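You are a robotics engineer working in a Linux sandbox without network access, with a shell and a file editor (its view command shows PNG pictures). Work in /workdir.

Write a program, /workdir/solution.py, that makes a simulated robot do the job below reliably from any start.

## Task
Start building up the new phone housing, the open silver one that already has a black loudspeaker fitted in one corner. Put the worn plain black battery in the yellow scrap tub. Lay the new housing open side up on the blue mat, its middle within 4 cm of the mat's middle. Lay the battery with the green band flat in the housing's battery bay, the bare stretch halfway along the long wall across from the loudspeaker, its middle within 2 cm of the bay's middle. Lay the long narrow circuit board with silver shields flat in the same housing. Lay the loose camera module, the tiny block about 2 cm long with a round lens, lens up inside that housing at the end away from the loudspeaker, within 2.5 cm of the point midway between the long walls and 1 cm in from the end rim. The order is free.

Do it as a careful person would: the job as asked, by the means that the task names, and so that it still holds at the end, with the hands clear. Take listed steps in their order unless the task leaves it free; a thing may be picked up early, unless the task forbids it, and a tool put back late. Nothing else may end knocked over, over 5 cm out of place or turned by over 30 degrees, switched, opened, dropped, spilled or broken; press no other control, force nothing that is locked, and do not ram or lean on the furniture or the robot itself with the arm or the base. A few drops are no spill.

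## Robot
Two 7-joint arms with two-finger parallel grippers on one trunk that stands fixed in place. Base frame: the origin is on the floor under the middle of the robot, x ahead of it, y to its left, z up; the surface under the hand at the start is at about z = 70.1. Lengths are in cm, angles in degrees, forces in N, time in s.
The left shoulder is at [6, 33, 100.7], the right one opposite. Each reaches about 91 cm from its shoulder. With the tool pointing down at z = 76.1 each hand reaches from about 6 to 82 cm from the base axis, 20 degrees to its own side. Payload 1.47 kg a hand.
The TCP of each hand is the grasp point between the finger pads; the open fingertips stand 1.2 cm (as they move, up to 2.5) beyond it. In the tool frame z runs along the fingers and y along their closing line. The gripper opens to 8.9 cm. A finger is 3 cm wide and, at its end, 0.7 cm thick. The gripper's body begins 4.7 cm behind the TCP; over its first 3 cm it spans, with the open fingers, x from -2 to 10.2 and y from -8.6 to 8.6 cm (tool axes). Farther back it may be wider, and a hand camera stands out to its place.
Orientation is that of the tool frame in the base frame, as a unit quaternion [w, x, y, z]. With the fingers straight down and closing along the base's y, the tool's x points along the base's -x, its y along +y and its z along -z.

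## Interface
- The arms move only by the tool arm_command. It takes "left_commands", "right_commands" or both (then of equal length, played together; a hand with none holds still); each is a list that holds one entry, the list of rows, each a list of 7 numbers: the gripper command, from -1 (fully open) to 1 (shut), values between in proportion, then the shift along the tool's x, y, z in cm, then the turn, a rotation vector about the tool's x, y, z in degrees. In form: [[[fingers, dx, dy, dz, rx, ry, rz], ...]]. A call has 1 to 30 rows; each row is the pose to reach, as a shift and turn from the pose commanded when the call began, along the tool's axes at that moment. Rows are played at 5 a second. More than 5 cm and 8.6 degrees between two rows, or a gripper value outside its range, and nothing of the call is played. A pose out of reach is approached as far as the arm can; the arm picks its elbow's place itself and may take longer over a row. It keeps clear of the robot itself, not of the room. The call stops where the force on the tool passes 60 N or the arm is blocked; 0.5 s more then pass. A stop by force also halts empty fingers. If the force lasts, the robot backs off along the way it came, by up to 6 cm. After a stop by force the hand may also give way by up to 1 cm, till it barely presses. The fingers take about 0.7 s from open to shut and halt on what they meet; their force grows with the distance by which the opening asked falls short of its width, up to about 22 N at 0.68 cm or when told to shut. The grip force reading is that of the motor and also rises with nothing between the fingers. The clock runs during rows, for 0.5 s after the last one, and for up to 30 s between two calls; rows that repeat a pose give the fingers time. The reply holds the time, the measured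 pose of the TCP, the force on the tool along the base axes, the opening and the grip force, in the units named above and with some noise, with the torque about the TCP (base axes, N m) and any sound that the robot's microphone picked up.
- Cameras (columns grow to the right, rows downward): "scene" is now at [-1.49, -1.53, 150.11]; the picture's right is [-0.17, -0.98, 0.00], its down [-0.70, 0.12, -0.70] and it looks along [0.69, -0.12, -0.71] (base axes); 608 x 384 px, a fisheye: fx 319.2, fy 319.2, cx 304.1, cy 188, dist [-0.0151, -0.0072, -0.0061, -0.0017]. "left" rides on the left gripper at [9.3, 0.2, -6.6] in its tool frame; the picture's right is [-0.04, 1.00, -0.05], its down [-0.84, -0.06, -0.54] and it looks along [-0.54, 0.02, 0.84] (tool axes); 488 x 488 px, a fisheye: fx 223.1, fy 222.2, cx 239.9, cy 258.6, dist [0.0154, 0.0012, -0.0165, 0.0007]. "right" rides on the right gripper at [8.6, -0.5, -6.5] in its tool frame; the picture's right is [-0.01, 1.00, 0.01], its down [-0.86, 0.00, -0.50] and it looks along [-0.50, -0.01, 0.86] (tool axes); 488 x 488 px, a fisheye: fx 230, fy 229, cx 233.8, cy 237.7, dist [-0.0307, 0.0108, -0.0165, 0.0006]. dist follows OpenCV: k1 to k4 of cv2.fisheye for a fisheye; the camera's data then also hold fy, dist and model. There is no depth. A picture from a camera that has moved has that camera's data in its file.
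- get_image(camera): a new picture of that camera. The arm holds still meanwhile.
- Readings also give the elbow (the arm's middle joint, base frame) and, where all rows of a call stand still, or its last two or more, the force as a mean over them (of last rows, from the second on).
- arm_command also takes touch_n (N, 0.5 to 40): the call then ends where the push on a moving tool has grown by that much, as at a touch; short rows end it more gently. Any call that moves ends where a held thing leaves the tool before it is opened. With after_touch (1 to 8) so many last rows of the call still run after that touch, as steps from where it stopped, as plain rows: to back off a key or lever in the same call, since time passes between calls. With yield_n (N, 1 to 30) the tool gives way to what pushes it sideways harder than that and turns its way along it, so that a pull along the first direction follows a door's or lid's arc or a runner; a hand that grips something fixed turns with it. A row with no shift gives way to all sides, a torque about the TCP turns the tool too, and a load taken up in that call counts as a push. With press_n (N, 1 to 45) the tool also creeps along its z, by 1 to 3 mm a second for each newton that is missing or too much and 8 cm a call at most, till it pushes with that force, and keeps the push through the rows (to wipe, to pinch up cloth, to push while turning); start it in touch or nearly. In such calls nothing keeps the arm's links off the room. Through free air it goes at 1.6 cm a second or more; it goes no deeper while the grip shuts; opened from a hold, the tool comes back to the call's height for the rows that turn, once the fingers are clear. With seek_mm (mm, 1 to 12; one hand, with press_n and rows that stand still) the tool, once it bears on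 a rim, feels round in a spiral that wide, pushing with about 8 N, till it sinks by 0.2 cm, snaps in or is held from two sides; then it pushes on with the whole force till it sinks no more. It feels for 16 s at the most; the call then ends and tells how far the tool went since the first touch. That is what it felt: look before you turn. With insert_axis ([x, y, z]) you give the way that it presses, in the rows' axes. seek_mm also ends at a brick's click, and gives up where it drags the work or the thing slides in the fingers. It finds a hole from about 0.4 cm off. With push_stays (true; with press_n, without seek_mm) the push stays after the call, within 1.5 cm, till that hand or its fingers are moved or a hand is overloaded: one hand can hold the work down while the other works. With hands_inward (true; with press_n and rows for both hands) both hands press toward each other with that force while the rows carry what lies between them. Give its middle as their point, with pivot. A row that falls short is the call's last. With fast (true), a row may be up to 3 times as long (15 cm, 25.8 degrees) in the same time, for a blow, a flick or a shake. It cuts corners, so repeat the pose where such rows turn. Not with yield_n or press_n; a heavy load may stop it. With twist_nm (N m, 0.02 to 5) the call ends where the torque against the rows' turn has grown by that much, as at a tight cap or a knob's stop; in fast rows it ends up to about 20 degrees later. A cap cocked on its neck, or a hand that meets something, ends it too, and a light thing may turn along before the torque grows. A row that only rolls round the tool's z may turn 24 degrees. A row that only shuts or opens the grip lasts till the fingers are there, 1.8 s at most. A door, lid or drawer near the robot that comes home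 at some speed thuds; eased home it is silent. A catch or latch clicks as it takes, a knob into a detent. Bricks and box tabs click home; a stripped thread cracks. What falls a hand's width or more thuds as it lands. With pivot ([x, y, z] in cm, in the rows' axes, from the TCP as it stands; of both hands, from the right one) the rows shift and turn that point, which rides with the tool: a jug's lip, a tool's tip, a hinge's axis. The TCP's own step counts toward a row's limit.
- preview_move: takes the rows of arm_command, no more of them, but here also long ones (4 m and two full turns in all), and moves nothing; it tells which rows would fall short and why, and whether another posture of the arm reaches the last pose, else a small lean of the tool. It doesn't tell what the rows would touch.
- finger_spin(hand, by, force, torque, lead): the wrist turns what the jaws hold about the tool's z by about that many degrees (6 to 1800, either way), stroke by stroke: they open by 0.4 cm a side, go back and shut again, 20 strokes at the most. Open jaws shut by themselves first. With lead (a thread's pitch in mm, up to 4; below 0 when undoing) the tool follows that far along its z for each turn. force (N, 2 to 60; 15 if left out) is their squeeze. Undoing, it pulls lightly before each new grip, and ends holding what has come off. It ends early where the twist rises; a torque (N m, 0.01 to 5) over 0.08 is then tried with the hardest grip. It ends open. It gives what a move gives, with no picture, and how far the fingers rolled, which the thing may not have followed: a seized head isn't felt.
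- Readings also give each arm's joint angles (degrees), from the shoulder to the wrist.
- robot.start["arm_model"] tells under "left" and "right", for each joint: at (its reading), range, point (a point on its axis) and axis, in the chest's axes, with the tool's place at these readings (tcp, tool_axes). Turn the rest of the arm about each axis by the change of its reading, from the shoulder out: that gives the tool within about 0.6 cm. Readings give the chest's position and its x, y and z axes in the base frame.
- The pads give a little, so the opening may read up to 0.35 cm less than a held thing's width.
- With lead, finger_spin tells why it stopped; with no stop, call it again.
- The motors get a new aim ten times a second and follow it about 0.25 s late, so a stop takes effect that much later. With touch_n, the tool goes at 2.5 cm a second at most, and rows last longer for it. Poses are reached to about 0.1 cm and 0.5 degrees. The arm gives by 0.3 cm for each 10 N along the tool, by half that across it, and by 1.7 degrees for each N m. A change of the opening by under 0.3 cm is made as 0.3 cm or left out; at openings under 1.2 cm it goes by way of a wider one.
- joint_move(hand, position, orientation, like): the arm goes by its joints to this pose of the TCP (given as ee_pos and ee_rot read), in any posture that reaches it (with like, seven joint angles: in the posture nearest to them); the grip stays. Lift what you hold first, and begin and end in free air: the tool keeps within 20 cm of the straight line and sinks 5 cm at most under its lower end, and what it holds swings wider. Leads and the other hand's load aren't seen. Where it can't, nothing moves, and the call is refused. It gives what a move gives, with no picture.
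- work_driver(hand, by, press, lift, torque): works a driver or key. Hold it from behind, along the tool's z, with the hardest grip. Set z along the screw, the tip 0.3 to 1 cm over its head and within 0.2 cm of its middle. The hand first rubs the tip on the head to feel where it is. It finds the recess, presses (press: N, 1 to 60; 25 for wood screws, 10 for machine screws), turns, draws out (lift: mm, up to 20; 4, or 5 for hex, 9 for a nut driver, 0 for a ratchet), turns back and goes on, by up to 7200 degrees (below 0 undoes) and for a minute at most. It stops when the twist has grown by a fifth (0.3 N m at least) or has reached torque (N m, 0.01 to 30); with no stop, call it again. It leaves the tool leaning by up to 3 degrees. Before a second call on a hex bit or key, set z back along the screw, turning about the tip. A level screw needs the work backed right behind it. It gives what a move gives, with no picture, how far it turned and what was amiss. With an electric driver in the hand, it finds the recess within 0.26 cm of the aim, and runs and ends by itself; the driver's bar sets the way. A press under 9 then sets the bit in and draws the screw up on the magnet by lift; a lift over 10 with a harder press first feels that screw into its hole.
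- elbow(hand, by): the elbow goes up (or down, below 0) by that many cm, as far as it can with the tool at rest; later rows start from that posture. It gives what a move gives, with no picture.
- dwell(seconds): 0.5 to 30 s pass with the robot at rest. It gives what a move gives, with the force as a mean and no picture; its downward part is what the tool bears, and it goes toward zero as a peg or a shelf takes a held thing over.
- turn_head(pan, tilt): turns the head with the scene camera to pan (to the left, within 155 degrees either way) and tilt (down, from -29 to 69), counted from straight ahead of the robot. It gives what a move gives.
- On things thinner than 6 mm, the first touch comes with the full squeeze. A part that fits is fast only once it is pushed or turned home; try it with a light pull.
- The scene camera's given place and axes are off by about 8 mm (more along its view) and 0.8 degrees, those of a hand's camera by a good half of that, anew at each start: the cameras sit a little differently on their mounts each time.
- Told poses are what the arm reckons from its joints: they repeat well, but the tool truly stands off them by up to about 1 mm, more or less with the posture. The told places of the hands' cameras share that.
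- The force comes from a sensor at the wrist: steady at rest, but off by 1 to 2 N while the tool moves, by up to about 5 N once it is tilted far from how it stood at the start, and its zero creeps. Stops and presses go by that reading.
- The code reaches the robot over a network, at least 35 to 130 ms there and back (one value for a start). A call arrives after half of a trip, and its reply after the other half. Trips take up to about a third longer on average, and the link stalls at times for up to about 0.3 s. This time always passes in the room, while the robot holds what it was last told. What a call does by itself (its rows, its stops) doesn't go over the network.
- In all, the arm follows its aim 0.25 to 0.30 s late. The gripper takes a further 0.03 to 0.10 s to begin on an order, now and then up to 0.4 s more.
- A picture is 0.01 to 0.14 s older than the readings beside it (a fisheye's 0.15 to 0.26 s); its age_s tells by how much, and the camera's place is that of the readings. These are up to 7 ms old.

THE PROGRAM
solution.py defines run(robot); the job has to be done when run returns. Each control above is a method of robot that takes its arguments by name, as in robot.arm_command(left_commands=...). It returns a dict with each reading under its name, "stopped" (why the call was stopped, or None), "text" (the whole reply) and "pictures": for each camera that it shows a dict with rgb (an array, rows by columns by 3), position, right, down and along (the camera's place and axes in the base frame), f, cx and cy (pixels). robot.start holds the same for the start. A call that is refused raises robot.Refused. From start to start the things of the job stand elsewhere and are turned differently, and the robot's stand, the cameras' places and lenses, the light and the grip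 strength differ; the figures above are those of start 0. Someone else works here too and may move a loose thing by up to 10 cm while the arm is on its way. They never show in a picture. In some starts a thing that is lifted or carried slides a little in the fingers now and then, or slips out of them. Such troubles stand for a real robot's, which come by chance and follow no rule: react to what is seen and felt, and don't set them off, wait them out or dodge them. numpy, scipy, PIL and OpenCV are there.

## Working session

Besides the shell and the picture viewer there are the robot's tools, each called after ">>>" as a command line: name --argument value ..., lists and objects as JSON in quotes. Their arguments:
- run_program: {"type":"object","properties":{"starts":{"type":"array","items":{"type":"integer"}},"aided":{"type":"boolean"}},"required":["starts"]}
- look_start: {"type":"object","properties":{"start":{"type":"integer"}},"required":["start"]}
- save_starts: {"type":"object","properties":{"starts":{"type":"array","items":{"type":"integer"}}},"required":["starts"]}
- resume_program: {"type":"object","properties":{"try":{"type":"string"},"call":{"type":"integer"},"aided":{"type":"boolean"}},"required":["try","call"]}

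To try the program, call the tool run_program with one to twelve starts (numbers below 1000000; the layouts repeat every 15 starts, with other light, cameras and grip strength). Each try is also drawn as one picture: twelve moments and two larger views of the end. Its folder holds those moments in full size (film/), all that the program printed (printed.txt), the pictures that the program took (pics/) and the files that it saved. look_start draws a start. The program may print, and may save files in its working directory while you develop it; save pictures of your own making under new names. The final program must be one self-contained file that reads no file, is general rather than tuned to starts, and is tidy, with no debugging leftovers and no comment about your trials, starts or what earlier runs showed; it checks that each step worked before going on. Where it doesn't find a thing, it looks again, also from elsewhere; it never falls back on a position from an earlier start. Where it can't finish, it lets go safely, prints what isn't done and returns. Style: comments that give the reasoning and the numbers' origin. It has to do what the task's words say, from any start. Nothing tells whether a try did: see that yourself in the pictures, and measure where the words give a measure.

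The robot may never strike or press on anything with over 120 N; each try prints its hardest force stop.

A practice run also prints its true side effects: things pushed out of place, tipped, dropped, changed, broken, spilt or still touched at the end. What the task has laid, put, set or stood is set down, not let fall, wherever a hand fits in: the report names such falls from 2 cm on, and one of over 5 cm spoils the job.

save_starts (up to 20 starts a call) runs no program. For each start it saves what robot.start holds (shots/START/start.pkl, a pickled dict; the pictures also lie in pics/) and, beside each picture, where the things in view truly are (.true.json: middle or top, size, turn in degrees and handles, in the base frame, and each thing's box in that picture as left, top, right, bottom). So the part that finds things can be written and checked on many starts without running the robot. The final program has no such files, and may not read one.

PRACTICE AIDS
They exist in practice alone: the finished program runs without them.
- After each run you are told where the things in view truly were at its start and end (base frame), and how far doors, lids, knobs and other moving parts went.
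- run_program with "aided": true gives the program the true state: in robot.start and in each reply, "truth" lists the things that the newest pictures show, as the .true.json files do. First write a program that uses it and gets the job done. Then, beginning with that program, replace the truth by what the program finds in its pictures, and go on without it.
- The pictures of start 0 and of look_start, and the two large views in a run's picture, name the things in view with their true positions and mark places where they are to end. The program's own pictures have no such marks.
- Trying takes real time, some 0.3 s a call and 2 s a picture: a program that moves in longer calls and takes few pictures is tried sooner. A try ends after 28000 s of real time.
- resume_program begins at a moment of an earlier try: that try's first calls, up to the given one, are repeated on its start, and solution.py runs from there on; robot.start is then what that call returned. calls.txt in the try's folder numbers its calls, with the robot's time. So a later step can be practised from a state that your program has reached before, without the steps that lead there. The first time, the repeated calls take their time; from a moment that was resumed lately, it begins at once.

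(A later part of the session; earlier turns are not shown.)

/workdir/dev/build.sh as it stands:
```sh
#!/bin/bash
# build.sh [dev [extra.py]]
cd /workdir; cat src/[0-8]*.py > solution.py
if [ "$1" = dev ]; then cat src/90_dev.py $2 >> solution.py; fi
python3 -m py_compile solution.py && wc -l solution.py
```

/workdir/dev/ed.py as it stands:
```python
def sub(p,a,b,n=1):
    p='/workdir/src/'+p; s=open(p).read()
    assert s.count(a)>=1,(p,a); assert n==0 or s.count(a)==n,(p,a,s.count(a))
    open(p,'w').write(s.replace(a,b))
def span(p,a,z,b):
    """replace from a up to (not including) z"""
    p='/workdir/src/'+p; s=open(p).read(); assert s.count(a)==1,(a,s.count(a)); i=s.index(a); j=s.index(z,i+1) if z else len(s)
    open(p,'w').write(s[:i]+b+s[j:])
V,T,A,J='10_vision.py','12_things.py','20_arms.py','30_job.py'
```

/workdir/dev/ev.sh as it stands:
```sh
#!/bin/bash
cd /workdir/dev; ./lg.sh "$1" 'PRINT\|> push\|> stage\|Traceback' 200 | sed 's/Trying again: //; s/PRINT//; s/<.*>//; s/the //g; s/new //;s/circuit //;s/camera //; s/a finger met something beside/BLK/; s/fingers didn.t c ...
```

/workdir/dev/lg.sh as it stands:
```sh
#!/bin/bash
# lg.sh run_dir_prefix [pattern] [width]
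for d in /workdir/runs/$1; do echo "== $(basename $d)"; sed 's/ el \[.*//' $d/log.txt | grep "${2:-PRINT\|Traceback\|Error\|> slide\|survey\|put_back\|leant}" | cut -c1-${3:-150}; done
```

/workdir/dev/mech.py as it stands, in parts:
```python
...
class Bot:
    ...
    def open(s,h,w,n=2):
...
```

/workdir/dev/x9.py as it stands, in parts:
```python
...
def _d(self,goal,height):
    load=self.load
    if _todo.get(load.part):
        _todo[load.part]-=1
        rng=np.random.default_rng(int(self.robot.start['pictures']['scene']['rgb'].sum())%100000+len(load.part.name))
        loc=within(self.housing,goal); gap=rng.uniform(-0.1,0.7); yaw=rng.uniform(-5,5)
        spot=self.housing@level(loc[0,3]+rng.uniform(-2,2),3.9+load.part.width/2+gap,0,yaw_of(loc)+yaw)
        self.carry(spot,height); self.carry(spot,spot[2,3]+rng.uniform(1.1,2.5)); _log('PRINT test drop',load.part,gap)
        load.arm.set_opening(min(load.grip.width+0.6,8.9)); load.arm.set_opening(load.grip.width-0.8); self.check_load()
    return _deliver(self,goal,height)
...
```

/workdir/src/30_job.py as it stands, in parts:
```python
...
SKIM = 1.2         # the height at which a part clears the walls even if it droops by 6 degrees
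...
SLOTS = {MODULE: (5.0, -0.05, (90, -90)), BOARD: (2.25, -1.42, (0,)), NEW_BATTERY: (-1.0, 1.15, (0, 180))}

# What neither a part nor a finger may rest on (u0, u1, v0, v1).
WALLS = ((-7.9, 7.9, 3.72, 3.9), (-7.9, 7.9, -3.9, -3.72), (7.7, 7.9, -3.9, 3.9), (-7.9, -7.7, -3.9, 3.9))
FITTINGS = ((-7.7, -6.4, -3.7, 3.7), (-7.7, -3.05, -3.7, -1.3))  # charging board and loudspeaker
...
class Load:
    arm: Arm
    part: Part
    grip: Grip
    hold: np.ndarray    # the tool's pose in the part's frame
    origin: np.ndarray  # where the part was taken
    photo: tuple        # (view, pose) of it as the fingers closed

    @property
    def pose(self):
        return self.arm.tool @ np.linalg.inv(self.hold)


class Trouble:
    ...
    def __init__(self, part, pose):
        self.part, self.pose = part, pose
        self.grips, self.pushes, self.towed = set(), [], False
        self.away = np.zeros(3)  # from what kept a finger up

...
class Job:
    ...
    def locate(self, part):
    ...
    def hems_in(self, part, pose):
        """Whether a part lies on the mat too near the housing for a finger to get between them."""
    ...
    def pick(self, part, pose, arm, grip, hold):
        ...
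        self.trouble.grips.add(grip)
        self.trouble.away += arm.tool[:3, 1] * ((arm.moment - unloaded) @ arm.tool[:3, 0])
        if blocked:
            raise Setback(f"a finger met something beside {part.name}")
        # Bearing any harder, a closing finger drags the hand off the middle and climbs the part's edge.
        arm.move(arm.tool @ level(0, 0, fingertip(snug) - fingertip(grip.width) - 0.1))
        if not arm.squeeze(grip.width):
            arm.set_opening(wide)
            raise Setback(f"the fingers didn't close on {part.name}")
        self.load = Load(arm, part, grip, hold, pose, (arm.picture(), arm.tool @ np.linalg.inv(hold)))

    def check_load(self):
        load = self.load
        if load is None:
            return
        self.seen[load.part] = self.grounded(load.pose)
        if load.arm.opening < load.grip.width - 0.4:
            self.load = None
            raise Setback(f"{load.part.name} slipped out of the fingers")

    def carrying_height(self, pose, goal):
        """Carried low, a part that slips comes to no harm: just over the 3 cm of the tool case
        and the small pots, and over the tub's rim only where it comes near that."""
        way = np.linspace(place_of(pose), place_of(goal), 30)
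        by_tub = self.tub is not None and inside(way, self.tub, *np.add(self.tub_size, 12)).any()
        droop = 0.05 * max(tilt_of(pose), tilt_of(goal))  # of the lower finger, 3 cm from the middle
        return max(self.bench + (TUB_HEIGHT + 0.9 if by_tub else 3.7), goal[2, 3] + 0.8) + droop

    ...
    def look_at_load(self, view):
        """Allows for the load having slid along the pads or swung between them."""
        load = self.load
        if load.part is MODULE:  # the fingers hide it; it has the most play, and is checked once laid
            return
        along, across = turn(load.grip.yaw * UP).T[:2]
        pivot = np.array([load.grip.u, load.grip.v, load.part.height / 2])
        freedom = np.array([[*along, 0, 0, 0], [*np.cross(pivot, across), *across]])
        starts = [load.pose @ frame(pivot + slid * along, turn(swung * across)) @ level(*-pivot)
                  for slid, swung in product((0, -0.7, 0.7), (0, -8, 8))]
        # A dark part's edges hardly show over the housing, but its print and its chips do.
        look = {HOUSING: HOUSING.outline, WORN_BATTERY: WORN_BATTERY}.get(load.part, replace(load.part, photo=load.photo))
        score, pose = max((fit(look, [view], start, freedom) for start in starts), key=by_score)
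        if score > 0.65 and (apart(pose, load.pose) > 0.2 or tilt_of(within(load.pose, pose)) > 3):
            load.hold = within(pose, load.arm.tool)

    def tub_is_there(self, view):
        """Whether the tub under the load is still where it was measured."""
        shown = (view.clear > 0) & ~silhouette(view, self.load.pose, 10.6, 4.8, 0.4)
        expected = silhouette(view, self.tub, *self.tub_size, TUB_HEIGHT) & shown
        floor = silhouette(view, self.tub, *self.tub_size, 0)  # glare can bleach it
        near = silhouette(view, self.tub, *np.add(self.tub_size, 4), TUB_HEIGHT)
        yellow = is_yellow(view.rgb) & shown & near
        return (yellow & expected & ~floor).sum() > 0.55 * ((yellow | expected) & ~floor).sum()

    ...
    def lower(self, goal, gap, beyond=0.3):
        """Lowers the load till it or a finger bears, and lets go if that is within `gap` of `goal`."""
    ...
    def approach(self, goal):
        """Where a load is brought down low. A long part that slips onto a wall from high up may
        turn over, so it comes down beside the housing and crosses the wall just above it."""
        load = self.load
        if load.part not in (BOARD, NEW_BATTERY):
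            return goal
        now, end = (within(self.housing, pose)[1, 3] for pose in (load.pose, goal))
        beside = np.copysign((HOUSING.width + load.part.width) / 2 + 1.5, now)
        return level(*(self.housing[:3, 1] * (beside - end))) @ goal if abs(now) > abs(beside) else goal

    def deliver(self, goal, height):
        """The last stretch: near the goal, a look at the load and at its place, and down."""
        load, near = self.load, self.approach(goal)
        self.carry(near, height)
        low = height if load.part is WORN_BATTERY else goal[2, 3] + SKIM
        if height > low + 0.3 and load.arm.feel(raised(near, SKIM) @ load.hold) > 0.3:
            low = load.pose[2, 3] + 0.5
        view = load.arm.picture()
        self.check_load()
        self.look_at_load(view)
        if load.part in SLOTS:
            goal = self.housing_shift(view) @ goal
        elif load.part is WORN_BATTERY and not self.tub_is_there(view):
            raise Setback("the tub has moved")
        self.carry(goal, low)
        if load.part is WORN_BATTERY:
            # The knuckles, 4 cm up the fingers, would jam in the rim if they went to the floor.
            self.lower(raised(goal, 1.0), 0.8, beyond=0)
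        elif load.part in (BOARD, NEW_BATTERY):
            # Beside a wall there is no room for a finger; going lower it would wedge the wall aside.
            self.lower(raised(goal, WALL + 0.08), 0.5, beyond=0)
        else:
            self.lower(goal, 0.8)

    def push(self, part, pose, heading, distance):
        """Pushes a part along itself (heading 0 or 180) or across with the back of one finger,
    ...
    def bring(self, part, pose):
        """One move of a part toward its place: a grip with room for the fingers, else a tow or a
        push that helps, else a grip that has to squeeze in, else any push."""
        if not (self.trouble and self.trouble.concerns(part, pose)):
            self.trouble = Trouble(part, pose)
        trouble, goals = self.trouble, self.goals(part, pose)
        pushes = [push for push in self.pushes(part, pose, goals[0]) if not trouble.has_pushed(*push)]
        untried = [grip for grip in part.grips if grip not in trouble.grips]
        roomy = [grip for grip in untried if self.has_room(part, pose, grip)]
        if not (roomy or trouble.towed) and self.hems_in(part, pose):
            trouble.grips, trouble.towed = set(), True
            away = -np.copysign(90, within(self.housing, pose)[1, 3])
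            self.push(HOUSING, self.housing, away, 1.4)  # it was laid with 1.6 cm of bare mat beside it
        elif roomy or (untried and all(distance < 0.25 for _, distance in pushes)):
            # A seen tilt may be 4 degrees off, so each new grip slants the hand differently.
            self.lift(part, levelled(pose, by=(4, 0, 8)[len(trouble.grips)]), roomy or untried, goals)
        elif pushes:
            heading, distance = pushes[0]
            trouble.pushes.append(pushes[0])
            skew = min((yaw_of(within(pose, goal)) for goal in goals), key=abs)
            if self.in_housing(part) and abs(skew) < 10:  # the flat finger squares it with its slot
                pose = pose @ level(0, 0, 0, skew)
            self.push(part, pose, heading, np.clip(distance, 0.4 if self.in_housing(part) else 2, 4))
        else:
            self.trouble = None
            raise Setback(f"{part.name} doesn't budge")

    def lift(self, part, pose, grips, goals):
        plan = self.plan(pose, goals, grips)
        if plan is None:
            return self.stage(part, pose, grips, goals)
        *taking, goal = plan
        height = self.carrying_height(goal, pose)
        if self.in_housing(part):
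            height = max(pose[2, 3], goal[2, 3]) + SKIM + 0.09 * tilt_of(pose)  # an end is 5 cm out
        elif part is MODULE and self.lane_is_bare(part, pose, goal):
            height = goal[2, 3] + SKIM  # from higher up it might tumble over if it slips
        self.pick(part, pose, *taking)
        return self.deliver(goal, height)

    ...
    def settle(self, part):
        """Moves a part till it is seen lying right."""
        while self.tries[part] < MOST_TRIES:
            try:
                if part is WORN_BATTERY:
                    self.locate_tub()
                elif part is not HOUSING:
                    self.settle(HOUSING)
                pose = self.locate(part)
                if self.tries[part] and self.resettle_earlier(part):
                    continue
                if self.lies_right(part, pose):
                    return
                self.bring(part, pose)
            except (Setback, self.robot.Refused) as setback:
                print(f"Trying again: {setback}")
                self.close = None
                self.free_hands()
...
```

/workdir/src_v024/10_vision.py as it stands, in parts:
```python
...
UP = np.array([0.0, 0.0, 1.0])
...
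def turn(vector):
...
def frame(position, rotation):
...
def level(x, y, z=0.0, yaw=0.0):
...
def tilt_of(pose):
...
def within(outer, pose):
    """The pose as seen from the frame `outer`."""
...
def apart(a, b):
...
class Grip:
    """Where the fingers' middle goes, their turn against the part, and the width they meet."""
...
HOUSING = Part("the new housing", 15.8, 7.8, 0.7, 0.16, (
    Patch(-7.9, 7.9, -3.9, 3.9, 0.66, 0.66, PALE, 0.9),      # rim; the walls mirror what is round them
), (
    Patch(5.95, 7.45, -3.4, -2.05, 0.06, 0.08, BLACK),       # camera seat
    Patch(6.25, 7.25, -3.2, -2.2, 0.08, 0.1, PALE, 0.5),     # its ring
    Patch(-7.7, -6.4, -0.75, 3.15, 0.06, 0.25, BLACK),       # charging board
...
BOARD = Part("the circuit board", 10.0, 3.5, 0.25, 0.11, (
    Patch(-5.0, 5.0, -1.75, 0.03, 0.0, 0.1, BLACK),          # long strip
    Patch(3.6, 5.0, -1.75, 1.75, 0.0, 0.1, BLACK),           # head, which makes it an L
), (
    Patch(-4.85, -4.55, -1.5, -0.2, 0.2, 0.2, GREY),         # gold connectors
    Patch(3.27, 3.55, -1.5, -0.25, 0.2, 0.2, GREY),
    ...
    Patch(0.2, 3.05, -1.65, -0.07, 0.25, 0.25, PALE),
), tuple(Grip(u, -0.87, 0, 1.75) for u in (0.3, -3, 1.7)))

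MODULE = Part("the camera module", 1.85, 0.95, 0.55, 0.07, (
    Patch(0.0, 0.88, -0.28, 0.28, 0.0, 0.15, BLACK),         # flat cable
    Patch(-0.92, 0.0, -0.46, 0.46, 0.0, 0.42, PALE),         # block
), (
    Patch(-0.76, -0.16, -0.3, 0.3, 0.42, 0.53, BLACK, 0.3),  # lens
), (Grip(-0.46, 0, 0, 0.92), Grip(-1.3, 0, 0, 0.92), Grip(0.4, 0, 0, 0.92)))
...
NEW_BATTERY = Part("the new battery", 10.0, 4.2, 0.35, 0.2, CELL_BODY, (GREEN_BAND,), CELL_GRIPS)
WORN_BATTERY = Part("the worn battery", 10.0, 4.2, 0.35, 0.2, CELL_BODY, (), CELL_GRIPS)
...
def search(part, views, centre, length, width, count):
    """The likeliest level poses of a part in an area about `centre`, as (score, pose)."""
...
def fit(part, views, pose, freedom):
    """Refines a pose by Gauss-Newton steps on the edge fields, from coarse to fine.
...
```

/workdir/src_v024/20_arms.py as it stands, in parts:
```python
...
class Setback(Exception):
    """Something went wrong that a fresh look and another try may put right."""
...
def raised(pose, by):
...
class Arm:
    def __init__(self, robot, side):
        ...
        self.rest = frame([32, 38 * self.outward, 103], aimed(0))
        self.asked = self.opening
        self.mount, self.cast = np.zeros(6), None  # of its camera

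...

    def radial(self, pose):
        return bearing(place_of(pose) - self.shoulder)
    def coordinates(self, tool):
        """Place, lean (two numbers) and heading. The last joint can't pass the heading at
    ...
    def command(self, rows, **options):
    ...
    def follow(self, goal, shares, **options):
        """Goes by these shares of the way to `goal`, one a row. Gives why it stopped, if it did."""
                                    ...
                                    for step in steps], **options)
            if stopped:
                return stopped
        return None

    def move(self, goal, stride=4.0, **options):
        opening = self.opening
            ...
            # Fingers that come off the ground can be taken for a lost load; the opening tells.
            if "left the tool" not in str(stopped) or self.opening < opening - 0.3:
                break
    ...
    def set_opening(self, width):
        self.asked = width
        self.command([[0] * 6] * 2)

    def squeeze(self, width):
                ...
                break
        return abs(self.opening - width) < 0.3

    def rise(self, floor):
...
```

```bash
cd /workdir && cp -r src src_v025 && cd dev && cat > e26.py <<'EOF'
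from ed import *
# --- empty hands ignore "left the tool"
sub(A,'''        self.asked = self.opening
''','''        self.asked, self.held = self.opening, 0.0  # the opening asked for, and the load's width
''')
span(A,'''    def move(self, goal, stride=4.0, **options):''','''        if stopped:
            raise Setback(stopped)''','''    def move(self, goal, stride=4.0):
        for _ in range(3):
            way = self.coordinates(goal) - self.coordinates(self.tool)
            rows = int(max(np.linalg.norm(way[:3]) / stride, np.linalg.norm(way[3:]) / 7)) + 1
            stopped = self.follow(goal, np.arange(1, rows + 1) / rows)
            # Fingers that come off the ground can be taken for a lost load; the opening tells.
            if "left the tool" not in str(stopped) or self.lost_hold:
                break
''')
sub(A,'''    def radial(self, pose):''','''    @property
    def lost_hold(self):
        return self.opening < self.held - 0.4

    def radial(self, pose):''')
sub(A,'''        self.asked = width
        self.command([[0] * 6] * 2)
''','''        self.asked, self.held = width, 0.0
        self.command([[0] * 6] * 2)
''')
sub(A,'''        return abs(self.opening - width) < 0.3
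''','''        if abs(self.opening - width) < 0.3:
            self.held = width
        return self.held > 0
''')
sub(J,'''        if load.arm.opening < load.grip.width - 0.4:
            self.load = None
''','''        if load.arm.lost_hold:
            self.load, load.arm.held = None, 0.0
''')
# --- in-hand look only where the play is small
span(J,'''        """Allows for the load having slid along''','''    def tub_is_there''','''        """Allows for the load having slid along the pads or swung between them."""
        load = self.load
        along, across = turn(load.grip.yaw * UP).T[:2]
        pivot = np.array([load.grip.u, load.grip.v, load.part.height / 2])
        freedom = np.array([[*along, 0, 0, 0], [*np.cross(pivot, across), *across]])
        starts = [load.pose @ frame(pivot + slid * along, turn(swung * across)) @ level(*-pivot)
                  for slid, swung in product((0, -0.7, 0.7), (0, -8, 8))]
        # A dark part's edges hardly show over the housing, but its print and its chips do.
        look = replace(load.part, photo=load.photo)
        score, pose = max((fit(look, [view], start, freedom) for start in starts), key=by_score)
        slid, swung = apart(pose, load.pose), tilt_of(within(load.pose, pose))
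        if score > 0.7 and (slid > 0.2 or swung > 3) and slid < 2 and swung < 15:  # more is a false match
            load.hold = within(pose, load.arm.tool)

''')
sub(J,'''        self.look_at_load(view)
        if load.part in SLOTS:''','''        if load.part in TIGHT_FITS:
            self.look_at_load(view)
        if load.part in SLOTS:''')
sub(J,'''load.part not in (BOARD, NEW_BATTERY)''','''load.part not in TIGHT_FITS''')
sub(J,'''load.part in (BOARD, NEW_BATTERY)''','''load.part in TIGHT_FITS''')
sub(J,'''
# What neither a part nor a finger may rest on''','''TIGHT_FITS = (BOARD, NEW_BATTERY)  # they end up 3 to 5 mm from a long wall

# What neither a part nor a finger may rest on''')
sub(J,'''TUB_HEIGHT + 0.9 if by_tub''','''TUB_HEIGHT + 0.75 if by_tub''')
sub(J,'''        low = height if load.part is WORN_BATTERY else goal[2, 3] + SKIM
''','''        low = height if load.part is WORN_BATTERY else min(height, goal[2, 3] + SKIM)
''')
sub(J,'''            # The knuckles, 4 cm up the fingers, would jam in the rim if they went to the floor.
            self.lower(raised(goal, 1.0), 0.8, beyond=0)''','''            # The knuckles, 4 cm up the fingers, would jam in the rim if they went to the floor.
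            self.lower(raised(goal, 1.0), 2.0, beyond=0)''')
# --- making room by shifting the housing
sub(J,'''        self.grips, self.pushes, self.towed = set(), [], False
''','''        self.grips, self.pushes, self.made_room = set(), [], False
''')
span(J,'''        """One move of a part toward its place''','''        if not (self.trouble and self.trouble.concerns''','''        """One move toward getting a part to its place: a grip with room for the fingers, else
        making that room, else a push that helps, else a grip that has to squeeze in, else any push."""
''')
span(J,'''        if not (roomy or trouble.towed)''','''        elif roomy or (untried''','''        if not (roomy or trouble.made_room) and self.hems_in(part, pose):
            trouble.grips, trouble.made_room = set(), True
            away = -np.copysign(1.4, within(self.housing, pose)[1, 3])  # it was laid with 1.6 cm to spare
            self.lift(HOUSING, self.housing, HOUSING.grips, [self.housing @ level(0, away)])
''')
sub(J,'''(4, 0, 8)[len(trouble.grips)]''','''(4, 0, 8)[-len(untried)]''')
sub(J,'''        elif part is MODULE and self.lane_is_bare''','''        elif part is HOUSING and apart(pose, goal) < 5 and pose[2, 3] < goal[2, 3] + 0.3:
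            height = goal[2, 3] + 0.7  # a longer fall would jolt what lies in it
        elif part is MODULE and self.lane_is_bare''')
sub(J,'''                elif part is not HOUSING:
                    self.settle(HOUSING)
''','''                elif part in SLOTS and self.trouble and self.trouble.made_room:
                    self.locate(HOUSING)  # it stays aside till the part beside it is in
                elif part in SLOTS:
                    self.settle(HOUSING)
''')
EOF
python3 e26.py && cd .. && grep -n '\.move(.*=' src/*.py | grep -v stride; dev/build.sh dev dev/x9.py
```

```text
1676 solution.py
```

```bash
cd /workdir && sed -i 's/load.arm.set_opening(load.grip.width-0.8); self.check_load()/load.arm.set_opening(load.grip.width-0.8); load.arm.held=load.grip.width; self.check_load()/' dev/x6.py dev/x7.py dev/x9.py && grep -c held dev/x6.py dev/x7.py dev/x9.py && dev/build.sh dev dev/x9.py
```

```text
dev/x6.py:1
dev/x7.py:1
dev/x9.py:1
1676 solution.py
```

>>> run_program --starts '[162,165,167,168]' --aided true

```text
start 162: the program ran to its end; ended at 774 s after 594 calls; force stops 0; side effects: driver brass was pushed out of place; picture: runs/026_start162/film.png
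truly, at the start (base frame, cm): worn phone battery middle [54.1, -9.3, 71.6], turned 104.0 degrees; scrap tub top [58.8, -33.9, 71.6], turned 80.0 degrees; new phone housing middle [48.1, 19.6, 74.6], turned -88.0 degrees; blue silicone mat middle [52.3, 3.2, 71.5], turned -97.0 degrees; new phone battery middle [66.0, -26.4, 71.4], turned -94.0 degrees; new housing battery bay top [47.5, 20.9, 74.4], turned -88.0 degrees; logic board middle [82.3, 2.5, 71.3], turned 97.0 degrees; new housing bracket seat top [54.9, 20.3, 74.4], turned -88.0 degrees; cracked loudspeaker middle [42.9, 17.1, 74.5], turned -88.0 degrees; new charging board middle [41.1, 20.4, 74.6], turned -88.0 degrees; tool case lid middle [49.2, 18.9, 74.1], turned to -0.0 degrees (shut 0.0, open 178.0); faceted silver screwdriver middle [50.0, 17.7, 72.3], turned -83.0 degrees; clear tool case middle [49.2, 19.0, 72.5], turned -89.0 degrees; small red and white brush middle [52.7, 15.1, 72.1], turned 91.0 degrees; brass screwdriver with a black ring middle [41.8, 8.1, 72.0], turned -27.0 degrees; bamboo probe stick middle [52.6, 15.9, 71.9], turned 92.0 degrees
truly, at the end (base frame, cm): worn phone battery middle [59.3, -33.4, 71.8], turned 73.0 degrees; scrap tub top [58.7, -34.0, 71.7], turned 80.0 degrees; new phone housing middle [50.7, 2.6, 71.8], turned -173.0 degrees; blue silicone mat middle [52.3, 3.2, 71.5], turned -97.0 degrees; new phone battery middle [51.8, 3.7, 71.7], turned 7.0 degrees; new housing battery bay top [52.0, 3.4, 71.6], turned -173.0 degrees; logic board middle [49.6, 0.2, 71.8], turned -172.0 degrees; camera module middle [51.4, -2.2, 71.9], turned 97.0 degrees; new housing bracket seat top [52.0, -4.1, 71.6], turned -173.0 degrees; brass screwdriver with a blue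 ring middle [49.0, -49.8, 71.6], turned -77.0 degrees; tweezer leg middle [40.1, -16.9, 72.0], turned to -0.0 degrees (shut 0.0, open 3.0); ribbed driver swivel cap middle [45.6, 19.6, 72.3], turned to 0.1 degrees (shut 0.0, open 360.0); curved tweezers middle [41.0, -17.0, 71.7], turned -31.0 degrees; tool case lid middle [49.3, 18.8, 74.1], turned to -0.0 degrees (shut 0.0, open 178.0); teal driver swivel cap middle [45.1, 18.3, 72.3], turned to 0.1 degrees (shut 0.0, open 360.0); faceted driver swivel cap middle [43.9, 16.9, 72.2], turned to 0.1 degrees (shut 0.0, open 360.0)
truly, parts that move: tool case lid turns from 0 (shut) to 178 (open) degrees: -0 at the start, -0 to -0 on the way, -0 at the end; tweezer leg turns from 0 (shut) to 3 (open) degrees: -0 at the start, -0 to -0 on the way, -0 at the end; black ringed driver swivel cap turns from 0 (shut) to 360 (open) degrees: -0 at the start, -0 to -0 on the way, -0 at the end; blue ringed driver swivel cap turns from 0 (shut) to 360 (open) degrees: 0 at the start, -53.8 to 620.7 on the way, 620.7 at the end; clear drawer slides from -42 (shut) to 130 (open) mm: 0 at the start, 0 to 0 on the way, 0 at the end; faceted driver swivel cap turns from 0 (shut) to 360 (open) degrees: 0.1 at the start, 0.1 to 0.1 on the way, 0.1 at the end; teal driver swivel cap turns from 0 (shut) to 360 (open) degrees: 0.1 at the start, 0.1 to 0.1 on the way, 0.1 at the end; ribbed driver swivel cap turns from 0 (shut) to 360 (open) degrees: 0.1 at the start, 0.1 to 0.1 on the way, 0.1 at the end
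Done: all five parts were seen in their places.

start 165: the program ran to its end; ended at 785 s after 595 calls; force stops 0; side effects: none; picture: runs/026_start165/film.png
truly, at the start (base frame, cm): worn phone battery middle [57.0, 2.6, 70.5], turned 107.0 degrees; scrap tub top [87.9, -29.3, 70.5], turned -76.0 degrees; new phone housing middle [46.5, 32.6, 73.5], turned -80.0 degrees; blue silicone mat middle [53.7, 14.6, 70.3], turned -87.0 degrees; new phone battery middle [83.0, -17.5, 70.2], turned -79.0 degrees; new housing battery bay top [45.6, 33.7, 73.3], turned -80.0 degrees; logic board middle [79.4, 20.0, 70.2], turned 125.0 degrees; new housing bracket seat top [53.1, 34.2, 73.3], turned -80.0 degrees; cracked loudspeaker middle [41.7, 29.3, 73.4], turned -80.0 degrees; new charging board middle [39.4, 32.3, 73.5], turned -80.0 degrees; tool case lid middle [47.7, 32.0, 73.0], turned to -0.0 degrees (shut 0.0, open 178.0); faceted driver swivel cap middle [42.6, 29.3, 71.1], turned to 0.0 degrees (shut 0.0, open 360.0); faceted silver screwdriver middle [48.7, 31.0, 71.1], turned -75.0 degrees; clear tool case middle [47.7, 32.1, 71.4], turned -81.0 degrees; small red and white brush middle [51.7, 28.8, 70.9], turned 99.0 degrees; bamboo probe stick middle [51.5, 29.5, 70.8], turned 101.0 degrees
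truly, at the end (base frame, cm): worn phone battery middle [87.8, -29.4, 70.7], turned 103.0 degrees; scrap tub top [87.9, -29.3, 70.5], turned -76.0 degrees; new phone housing middle [51.5, 13.8, 70.7], turned -162.0 degrees; blue silicone mat middle [53.7, 14.6, 70.3], turned -87.0 degrees; new phone battery middle [52.3, 15.0, 70.6], turned 17.0 degrees; new housing battery bay top [52.5, 14.8, 70.4], turned -162.0 degrees; logic board middle [50.9, 11.3, 70.7], turned -163.0 degrees; camera module middle [53.2, 9.3, 70.7], turned 108.0 degrees; new housing bracket seat top [53.9, 7.5, 70.4], turned -162.0 degrees; tool case lid middle [47.7, 32.0, 73.0], turned to -0.0 degrees (shut 0.0, open 178.0); ribbed driver swivel cap middle [44.0, 32.2, 71.2], turned to 0.0 degrees (shut 0.0, open 360.0); teal driver swivel cap middle [43.7, 30.9, 71.1], turned to -0.0 degrees (shut 0.0, open 360.0); faceted driver swivel cap middle [42.7, 29.3, 71.1], turned to 0.0 degrees (shut 0.0, open 360.0); clear tool case middle [47.7, 32.1, 71.4], turned -81.0 degrees; ribbed silver screwdriver middle [49.9, 34.4, 71.2], turned -70.0 degrees; faceted silver screwdriver middle [48.7, 30.9, 71.1], turned -75.0 degrees
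truly, parts that move: tool case lid turns from 0 (shut) to 178 (open) degrees: -0 at the start, -0 to -0 on the way, -0 at the end; faceted driver swivel cap turns from 0 (shut) to 360 (open) degrees: 0 at the start, 0 to 0 on the way, 0 at the end; tweezer leg turns from 0 (shut) to 3 (open) degrees: -0 at the start, -0 to -0 on the way, -0 at the end; black ringed driver swivel cap turns from 0 (shut) to 360 (open) degrees: -0 at the start, -0 to -0 on the way, -0 at the end; blue ringed driver swivel cap turns from 0 (shut) to 360 (open) degrees: 0 at the start, 0 to 0 on the way, 0 at the end; clear drawer slides from -42 (shut) to 130 (open) mm: 0 at the start, 0 to 0 on the way, 0 at the end; extractor rotor turns from 0 (shut) to 360 (open) degrees: -0 at the start, -0 to -0 on the way, -0 at the end; spray bottle trigger turns from 0 (shut) to 20 (open) degrees: -0 at the start, -0 to -0 on the way, -0 at the end
Done: all five parts were seen in their places.

start 167: the program ran to its end; ended at 754 s after 592 calls; force stops 0; side effects: none; picture: runs/026_start167/film.png
truly, at the start (base frame, cm): worn phone battery middle [50.1, -0.7, 71.0], turned -90.0 degrees; scrap tub top [65.7, -21.4, 71.0], turned 113.0 degrees; new phone housing middle [43.1, 28.5, 74.1], turned -77.0 degrees; blue silicone mat middle [47.6, 11.4, 70.9], turned -94.0 degrees; new phone battery middle [72.3, 5.2, 70.8], turned -99.0 degrees; new housing battery bay top [42.2, 29.6, 73.8], turned -77.0 degrees; logic board middle [70.8, 13.0, 70.7], turned -113.0 degrees; camera module middle [60.1, 18.9, 71.1], turned -75.0 degrees; new housing bracket seat top [49.6, 30.4, 73.9], turned -77.0 degrees; brass screwdriver with a blue ring middle [44.6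, -6.9, 71.6], turned -80.0 degrees; blue ringed driver swivel cap middle [38.4, -8.0, 71.6], turned to 0.0 degrees (shut 0.0, open 360.0); tweezer leg middle [36.6, -9.4, 71.4], turned to -0.0 degrees (shut 0.0, open 3.0); tool case lid middle [44.3, 28.0, 73.5], turned to -0.0 degrees (shut 0.0, open 178.0); cable bracket middle [58.5, -2.2, 71.0], turned -81.0 degrees; blue phone middle [59.7, 50.9, 71.0], turned 6.0 degrees; clear tool case middle [44.3, 28.1, 72.0], turned -78.0 degrees
truly, at the end (base frame, cm): worn phone battery middle [65.7, -21.3, 71.2], turned -67.0 degrees; scrap tub top [65.7, -21.4, 71.0], turned 113.0 degrees; new phone housing middle [46.0, 10.9, 71.2], turned -169.0 degrees; blue silicone mat middle [47.6, 11.4, 70.9], turned -94.0 degrees; new phone battery middle [46.9, 12.0, 71.1], turned -169.0 degrees; new housing battery bay top [47.1, 11.7, 71.0], turned -169.0 degrees; logic board middle [44.9, 8.4, 71.2], turned -169.0 degrees; camera module middle [46.8, 5.9, 71.2], turned -79.0 degrees; new housing bracket seat top [47.7, 4.3, 71.0], turned -169.0 degrees; tool case lid middle [44.4, 27.9, 73.5], turned to -0.0 degrees (shut 0.0, open 178.0); ribbed driver swivel cap middle [40.7, 28.0, 71.7], turned to 0.0 degrees (shut 0.0, open 360.0); teal driver swivel cap middle [40.4, 26.6, 71.7], turned to -0.0 degrees (shut 0.0, open 360.0); faceted driver swivel cap middle [39.5, 25.0, 71.6], turned to 0.0 degrees (shut 0.0, open 360.0); ribbed silver screwdriver middle [46.4, 30.4, 71.8], turned -68.0 degrees; clear tool case middle [44.4, 28.0, 72.0], turned -78.0 degrees; teal screwdriver middle [46.2, 29.0, 71.7], turned -68.0 degrees
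truly, parts that move: blue ringed driver swivel cap turns from 0 (shut) to 360 (open) degrees: 0 at the start, 0 to 0 on the way, 0 at the end; tweezer leg turns from 0 (shut) to 3 (open) degrees: -0 at the start, -0 to -0 on the way, -0 at the end; tool case lid turns from 0 (shut) to 178 (open) degrees: -0 at the start, -0 to -0 on the way, -0 at the end; faceted driver swivel cap turns from 0 (shut) to 360 (open) degrees: 0 at the start, 0 to 0 on the way, 0 at the end; teal driver swivel cap turns from 0 (shut) to 360 (open) degrees: -0 at the start, -0 to -0 on the way, -0 at the end; black ringed driver swivel cap turns from 0 (shut) to 360 (open) degrees: -0 at the start, -0 to -0 on the way, -0 at the end; clear drawer slides from -42 (shut) to 130 (open) mm: 0 at the start, 0 to 0 on the way, 0 at the end; ribbed driver swivel cap turns from 0 (shut) to 360 (open) degrees: 0 at the start, 0 to 0 on the way, 0 at the end
Done: all five parts were seen in their places.

start 168: the program ran to its end; ended at 789 s after 570 calls; force stops 0; side effects: none; picture: runs/026_start168/film.png
truly, at the start (base frame, cm): worn phone battery middle [57.0, 1.7, 70.6], turned 88.0 degrees; scrap tub top [74.7, -20.2, 70.6], turned 23.0 degrees; new phone housing middle [49.2, 30.8, 73.6], turned -86.0 degrees; blue silicone mat middle [54.3, 13.9, 70.4], turned -92.0 degrees; new phone battery middle [78.1, 1.4, 70.4], turned -68.0 degrees; new housing battery bay top [48.5, 32.0, 73.4], turned -86.0 degrees; logic board middle [76.4, 8.6, 70.3], turned 122.0 degrees; new housing bracket seat top [55.9, 31.7, 73.4], turned -86.0 degrees; tool case lid middle [50.3, 30.1, 73.1], turned to -0.0 degrees (shut 0.0, open 178.0); new charging board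 middle [42.1, 31.3, 73.6], turned -86.0 degrees; cracked loudspeaker middle [44.0, 28.1, 73.5], turned -86.0 degrees; clear tool case middle [50.3, 30.2, 71.5], turned -87.0 degrees; faceted silver screwdriver middle [51.2, 29.0, 71.3], turned -81.0 degrees; faceted driver swivel cap middle [45.0, 28.0, 71.2], turned to 0.0 degrees (shut 0.0, open 360.0); small red and white brush middle [54.0, 26.5, 71.0], turned 93.0 degrees; bamboo probe stick middle [53.8, 27.2, 70.9], turned 95.0 degrees
truly, at the end (base frame, cm): worn phone battery middle [74.5, -20.3, 70.8], turned 23.0 degrees; scrap tub top [74.6, -20.3, 70.6], turned 23.0 degrees; new phone housing middle [51.3, 12.8, 70.8], turned -168.0 degrees; blue silicone mat middle [54.3, 13.9, 70.4], turned -92.0 degrees; new phone battery middle [52.2, 13.9, 70.7], turned 12.0 degrees; new housing battery bay top [52.5, 13.6, 70.6], turned -168.0 degrees; logic board middle [50.3, 10.3, 70.8], turned -168.0 degrees; camera module middle [52.2, 7.9, 70.8], turned -78.0 degrees; new housing bracket seat top [53.2, 6.2, 70.6], turned -168.0 degrees; ribbed driver swivel cap middle [46.8, 30.6, 71.3], turned to -0.0 degrees (shut 0.0, open 360.0); faceted driver swivel cap middle [45.1, 27.8, 71.2], turned to -0.0 degrees (shut 0.0, open 360.0); teal driver swivel cap middle [46.3, 29.3, 71.3], turned to -0.0 degrees (shut 0.0, open 360.0); tool case lid middle [50.4, 30.0, 73.1], turned to -0.0 degrees (shut 0.0, open 178.0); clear tool case middle [50.4, 30.1, 71.5], turned -87.0 degrees; faceted silver screwdriver middle [51.3, 28.8, 71.3], turned -81.0 degrees; ribbed silver screwdriver middle [52.8, 32.1, 71.3], turned -76.0 degrees
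truly, parts that move: tool case lid turns from 0 (shut) to 178 (open) degrees: -0 at the start, -0 to -0 on the way, -0 at the end; faceted driver swivel cap turns from 0 (shut) to 360 (open) degrees: 0 at the start, 0 to 0 on the way, -0 at the end; tweezer leg turns from 0 (shut) to 3 (open) degrees: -0 at the start, -0 to -0 on the way, -0 at the end; blue ringed driver swivel cap turns from 0 (shut) to 360 (open) degrees: 0 at the start, 0 to 0 on the way, 0 at the end; black ringed driver swivel cap turns from 0 (shut) to 360 (open) degrees: -0 at the start, -0 to -0 on the way, -0 at the end; clear drawer slides from -42 (shut) to 130 (open) mm: 0 at the start, 0 to 0 on the way, 0 at the end; teal driver swivel cap turns from 0 (shut) to 360 (open) degrees: -0 at the start, -0 to -0 on the way, -0 at the end; ribbed driver swivel cap turns from 0 (shut) to 360 (open) degrees: -0 at the start, -0 to -0 on the way, -0 at the end
Done: all five parts were seen in their places.
```

```bash
cd /workdir; dev/ev.sh '026*' 500; awk '$1>=74 && $1<=112' runs/026_start162/log.txt | grep -v ' fit \|elbow\|out of reach' | sed 's/el \[.*//; s/ *\. arm_c//; s/(.*s)//' | awk '{print}' | cut -c1-130 | head -60; ls runs/026_start162/film
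```

```text
026_start162: 91 worn bat SLIP;127 worn bat SLIP;160 MISS worn bat;201 worn bat SLIP;276 module GONE;361 DROP board -0.04;363 board SLIP;507 bat SLIP;594 DONE;
026_start165: 226 MISS board;268 MISS board;316 DROP board 0.46;318 board SLIP;447 bat GONE;508 DROP bat 0.05;510 bat SLIP;595 DONE;
026_start167: 98 worn bat SLIP;271 board SLIP;317 board SLIP;364 board SLIP;455 DROP bat 0.10;457 bat SLIP;592 DONE;
026_start168: 245 DROP board 0.68;247 board SLIP;341 MISS board;431 DROP bat 0.17;433 bat SLIP;570 DONE;

 74 117.0 r [54.16 -9.27 80.24] o 5.28 F [-0.2 -0.9  0.3] M [ 0.13 -0.06  0.  ] 
 75 120.7 r [54.15 -9.32 75.68] o 5.28 F [-0.2 -0.1 -0.3] M [ 0.02 -0.03  0.01] 
 75 120.7 = feel right <54.15 -9.32 75.64 y13.7 t0.0> -> 0.04  
 78 124.7 r [54.21 -9.29 73.77] o 5.28 F [-0.3  0.2 -0.2] M [-0.03 -0.04  0.01] 
 79 126.0 r [54.12 -9.37 73.77] o 5.28 F [-0.5  0.   0.8] M [-0.04  0.   -0.01] 
 79 126.0 = feel right <54.15 -9.32 73.64 y13.7 t0.0> -> 0.13  
 80 126.8 r [54.25 -9.34 73.86] o 5.28 F [-0.1 -0.1 -0.2] M [ 0.01 -0.02  0.01] 
 81 128.0 r [54.16 -9.29 73.91] o 4.48 F [-0.3 -0.1 -0.3] M [ 0.03 -0.05  0.01] 
 82 129.2 r [54.19 -9.29 73.89] o 4.48 F [-0.3 -0.2  0.2] M [ 0.   -0.02 -0.01] 
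 82 129.2 = feel right <54.15 -9.32 73.20 y13.7 t0.0> -> 0.69  
 83 130.0 r [54.2  -9.27 73.88] o 4.52 F [-1.6 -0.5  3.4] M [-0.1  -0.01 -0.04] 
 84 130.8 r [54.2  -9.3  73.88] o 4.48 F [-0.9  1.   1.8] M [-0.02 -0.08  0.01] 
 85 132.0 r [54.24 -9.39 73.92] o 4.20 F [-0.4 -1.2  3.1] M [-0.03 -0.05 -0.05] 
 86 133.2 r [54.2  -9.36 73.92] o 4.20 F [ 0.5 -1.8  3.8] M [0.03 0.09 0.09] 
 87 134.3 r [54.19 -9.34 73.92] o 4.20 F [-1.4 -1.1  4.1] M [-0.02 -0.08  0.  ] 
 89 135.4 > carry  <58.76 -33.98 71.41 y170.5 t0.0> 76.51
 90 137.1 r [54.16 -9.33 78.76] o 4.20 F [ 0.2 -0.1 -0.4] M [0.01 0.03 0.  ] 
 91 138.6 r [ 56.1  -19.3   78.82] o 3.16 F [-0.2 -0.5 -0.5] M [ 0.06 -0.03  0.01] 
 91 138.6    ! stopped in row 6 (right hand): the held thing left the tool; the commanded pose is now the measured one
 91 138.6 PRINT Trying again: the worn battery slipped out of the fingers
 92 139.6 r [ 56.05 -19.32  80.42] o 3.44 F [-0.4 -0.2 -0.1] M [ 0.03 -0.05  0.01] 
 93 141.0 r [ 53.78 -33.91  79.96] o 8.88 F [0.2 0.  0.4] M [0.   0.04 0.01] 
 96 143.1 r [ 50.47 -26.87  79.98] o 8.88 F [-0.1 -0.6  0.4] M [0.07 0.   0.03] 
 99 145.3 r [ 46.79 -33.72  79.98] o 8.88 F [-0.5  0.1  0.2] M [-0.02 -0.05  0.01] 
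101 146.3 = find_tubs [v22 v23 v24] <58.76 -33.98 71.26 y170.5 t0.0> 40 -> [[<58.76 -33.98 71.26 y-9.5 t0.0> 13.60 8.00]]  
102 147.8 r [ 51.38 -20.6   80.06] o 8.88 F [ 0.9 -0.4  0.1] M [0.04 0.11 0.03] 
105 150.0 r [ 46.07 -14.86  80.17] o 8.88 F [ 0.1 -0.3 -0.1] M [0.03 0.01 0.02] 
108 152.3 r [ 44.55 -22.49  80.05] o 8.88 F [-0.1 -0.5  0. ] M [ 0.07 -0.02  0.02] 
110 153.3 = locate  worn battery -> <55.26 -15.76 71.94 y0.9 t0.0>  ERR [ 0.04 -0.04 -0.11] yaw -0.1 truetilt 5
110 153.3 = lies_right  worn battery <55.26 -15.76 71.94 y0.9 t0.0> -> False  
110 153.3 > pick  worn battery <55.26 -15.76 71.94 y0.9 t0.0> right G(0,0,0,4.2) <0.00 0.00 2.38 y0.0 t0.0>
111 155.5 r [ 55.26 -15.71  80.15] o 5.28 F [ 0.1 -0.4 -0.2] M [0.05 0.   0.01] 
112 159.1 r [ 55.25 -15.79  76.22] o 5.28 F [-0.3  0.2  0.4] M [-0.03 -0.04  0.02] 
112 159.1 = feel right <55.26 -15.76 76.16 y0.9 t0.0> -> 0.06  
00_0s.png
01_33s.png
02_59s.png
03_103s.png
04_132s.png
05_187s.png
06_235s.png
07_343s.png
08_424s.png
09_585s.png
10_691s.png
11_774s.png
```

```bash
cd /workdir/dev && cat > thing.py <<'EOF'
# thing.py run name : when a thing's true place changed
from rec import *
last=None
for f in sorted(glob.glob(f'/workdir/runs/{sys.argv[1]}/p[0-9]*.pkl')):
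    T=pickle.load(open(f,'rb'))['truth']; t=[v for k,v in T.items() if sys.argv[2] in k]
    if t and (last is None or np.abs(np.array(t[0]['centre'])-last).max()>0.3): last=np.array(t[0]['centre']); print(os.path.basename(f),last,t[0].get('yaw'))
EOF
python3 thing.py 026_start162 'with a blue ring'; python3 tr.py 026_start162 60 240 | cut -c1-220; python3 rec.py 3 0.8 026_start162:17,25,28,33,41,45
```

```text
p000_scene.pkl [ 48.2 -14.8  72.2] -83.0
p022_right.pkl [ 48.1 -14.   72.1] 92.0
p029_right.pkl [ 48.1 -13.7  72. ] 85.0
p044_right.pkl [ 48.2 -14.2  72.1] 96.0
p045_right.pkl [ 52.8 -30.1  76.9] 74.0
p046_right.pkl [ 49.  -49.8  71.6] -77.0

73  worn battery -> <54.15 -9.32 71.41 y-166.3>  ERR [-0.05  0.04 -0.04] yaw -0.3 truetilt 0 worn G(0)  f0.04 f0.13 f0.69 ! stopped in row 6 (right hand): the hel o3.16  worn battery slipped ou|
110  worn battery -> <55.26 -15.76 71.94 y0.9>  ERR [ 0.04 -0.04 -0.11] yaw -0.1 truetilt 5 worn G(0)  f0.06 f-0.19 f0.35 ! stopped in row 5 (right hand): the hel o3.32  worn battery slipped ou|
146  worn battery -> <55.18 -16.20 71.63 y-171.0 t4.7>  ERR [ 0.04  0.09 -0.12] yaw 1.0 truetilt 0 worn G(-2.8) [' t4.7>'] f-0.02 f0.27 f0.76 ! stopped in row 2 (right hand): the hel o5.36  fingers didn't close on|
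179  worn battery -> <55.07 -15.63 71.51 y-167.8>  ERR [-0.07  0.04 -0.24] yaw 0.2 truetilt 0 worn G(0)  f0.01 f0.26 f0.76 ! heard: thud f0.08 o3.36  worn battery slipped ou|
211  worn battery -> <59.45 -33.40 71.91 y-16.7 t15.6>  ERR [-0.17  0.06  0.26] yaw -0.7 truetilt 0 ! left hand out of reach, approached as  hous G(-0.5)  f-0.03 f0.10 f0.66 
```

View /workdir/view/a.png

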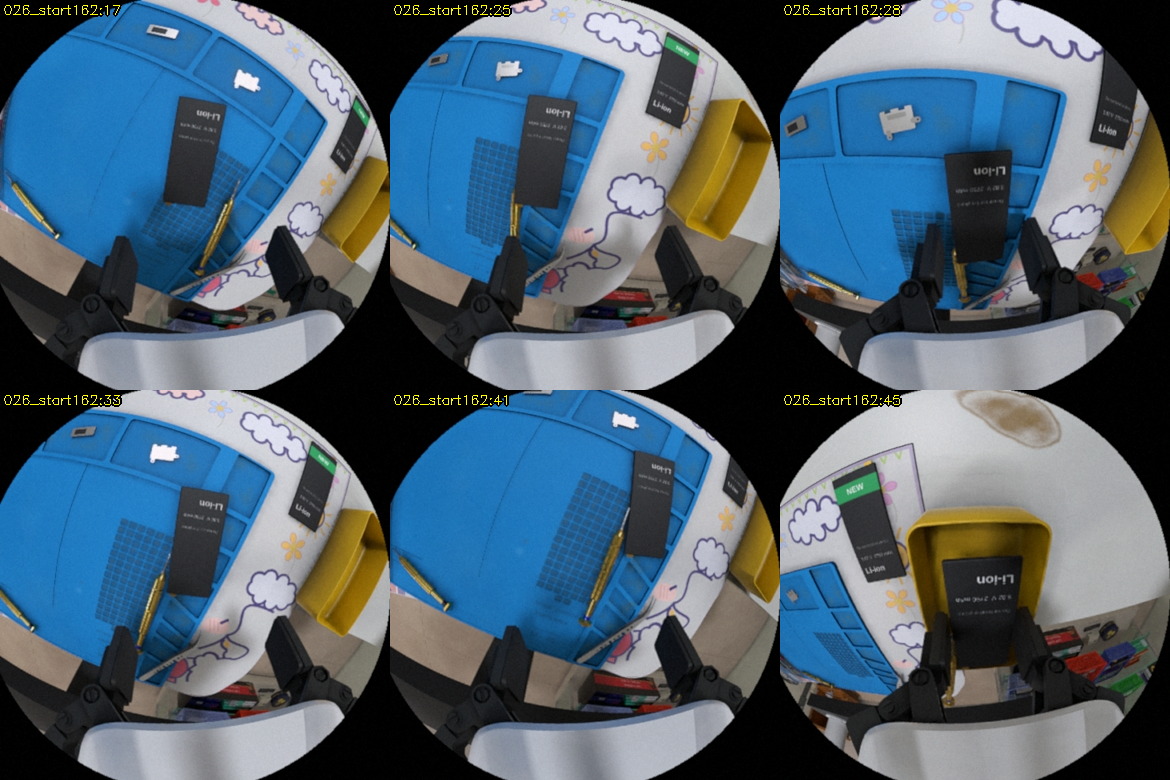

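```bash
cd /workdir/dev && cat > gw.py <<'EOF'
import re,glob,sys,numpy as np,collections
W=collections.defaultdict(list); S=collections.defaultdict(lambda:[0,0])
for f in sorted(glob.glob('/workdir/runs/0[1-9]*/log.txt')):
    run=f.split('/')[3]
    if run<'013': continue
    pend=None; o=None; drop=False; pos=None; held=False
    for l in open(f):
        m=re.search(r'\. arm_c . \[(.*?)\] o (\S+)',l)
        if m:
            p=np.array(m[1].split(),float); o=float(m[2])
            if held and pos is not None: S[run][0]+=np.linalg.norm(p-pos)
            pos=p
        if '> pick' in l: pend=l.split('> pick')[1].split('<')[0].strip(); n=l.split()[0]; held=False
        if 'test drop' in l: drop=True
        if 'slipped' in l:
            S[run][1]+=not drop; drop=False; held=False
        if '> lower' in l: held=False
        if '> carry' in l and pend: W[pend].append((o,run,n)); pend=None; held=True
        if 'PRINT Try' in l: pend=None
for p,v in W.items():
    o=np.array([x[0] for x in v]); med=np.median(o); print(p,len(o),np.percentile(o,[0,5,50,95,100]).round(2),[(x[0],x[1][:3]+x[1][9:],x[2]) for x in v if abs(x[0]-med)>0.075])
for a,b in (('013','0215'),('024','099')):
    v=np.array([x for k,x in S.items() if a<=k<=b]); print(a,b,len(v),'with slips',(v[:,1]>0).sum(),'cm/slip',v[v[:,1]>0].sum(0))
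EOF
python3 gw.py; awk '$1>=186 && $1<=201' ../runs/026_start162/log.txt | grep -v ' fit \|elbow\|out of reach\|= feel' | sed 's/el \[.*//; s/ *\. arm_c//; s/(.*s)//' | cut -c1-110
```

```text
worn battery 90 [4.15 4.19 4.21 4.22 4.44] [(4.44, '026162', '179')]
new housing 123 [7.79 7.79 7.8  7.81 7.84] []
camera module 61 [0.83 0.84 0.91 0.95 1.11] [(1.11, '0164', '629'), (0.83, '017112', '267'), (0.83, '021158', '192'), (0.83, '026168', '181')]
circuit board 84 [1.53 1.78 1.8  1.81 2.01] [(1.53, '0150', '194'), (2.01, '0167', '1018'), (2.0, '020152', '1217'), (1.96, '024162', '415')]
new battery 77 [3.97 4.14 4.2  4.35 4.44] [(4.44, '017106', '406'), (4.44, '017106', '438'), (4.4, '017106', '471'), (4.33, '018105', '449'), (4.35, '020152', '468'), (4.35, '020152', '553'), (4.35, '020152', '606'), (4.35, '020152', '659'), (4.35, '020152', '726'), (4.35, '020152', '779'), (3.97, '020152', '1522'), (4.09, '020153', '347'), (4.11, '021158', '595')]
013 0215 42 with slips 19 cm/slip [3771.24664936   36.        ]
024 099 14 with slips 7 cm/slip [1345.89348805   19.        ]
186 241.3 r [ 55.07 -15.61  74.06] o 5.36 F [-0.1  0.   0. ] M [ 0.   -0.01  0.01] 
187 242.5 r [ 55.07 -15.59  74.08] o 4.56 F [-0.3 -0.1  0.5] M [ 0.07 -0.02  0.01] 
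188 243.9 r [ 55.07 -15.6   74.06] o 4.56 F [-0.5  0.1  0.6] M [ 0.02 -0.02  0.  ] 
189 244.7 r [ 55.08 -15.61  74.06] o 4.56 F [-2.6 -1.3  6.2] M [-0.1   0.03 -0.05] 
190 245.5 r [ 55.08 -15.61  74.07] o 4.56 F [-1.4 -0.4  3.2] M [-0.03  0.01 -0.03] 
191 246.7 r [ 55.08 -15.68  74.1 ] o 4.44 F [-0.6 -1.4  3.1] M [-0.03  0.05 -0.02] 
192 252.5 r [ 55.1  -15.65  74.1 ] o 4.44 F [-0.5 -0.9  2.6] M [ 0.03  0.02 -0.02] 
193 258.3 r [ 55.12 -15.66  74.11] o 4.44 F [-2.2 -2.1  5. ] M [-0.1   0.   -0.04] 
195 259.3 > carry  <58.76 -33.98 71.41 y170.5 t0.0> 76.51
196 261.0 r [ 55.1  -15.64  78.73] o 4.44 F [-0.3 -0.3 -1.5] M [ 0.04 -0.07  0.01] 
197 263.7 r [ 58.71 -34.01  78.84] o 4.44 F [-0.4 -0.4 -1. ] M [ 0.03 -0.08  0.01] 
199 264.8 = tub_is_there  v45 -> True  
199 264.8 > carry  <58.76 -33.98 71.41 y170.5 t0.0> 76.51
200 265.6 r [ 58.72 -33.99  78.87] o 4.44 F [-0.4  0.1 -0.9] M [-0.04 -0.09  0.02] 
200 265.6 > lower  <58.76 -33.98 72.41 y170.5 t0.0> 2.00 0
201 269.2 r [ 58.8  -33.9   74.87] o 3.36 F [ 0.2 -0.1  0.1] M [0.02 0.02 0.02] 
201 269.2    ! heard: thud
201 269.2 PRINT Trying again: the worn battery slipped out of the fingers
```

```bash
cd /workdir && cp -r src src_v026 && cd dev && cat > e27.py <<'EOF'
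from ed import *
sub(A,'''        if abs(self.opening - width) < 0.3:
''','''        if -0.3 < self.opening - width < 0.08 + 0.01 * width:  # any wider, a neighbour is pinched with it
''')
sub(V,'''Grip(u, -0.87, 0, 1.75)''','''Grip(u, -0.87, 0, 1.8)''')
sub(J,'''didn't close on {part.name}")''','''didn't close on {part.name} alone")''')
EOF
python3 e27.py && cd .. && dev/build.sh dev
```

```text
1663 solution.py
```

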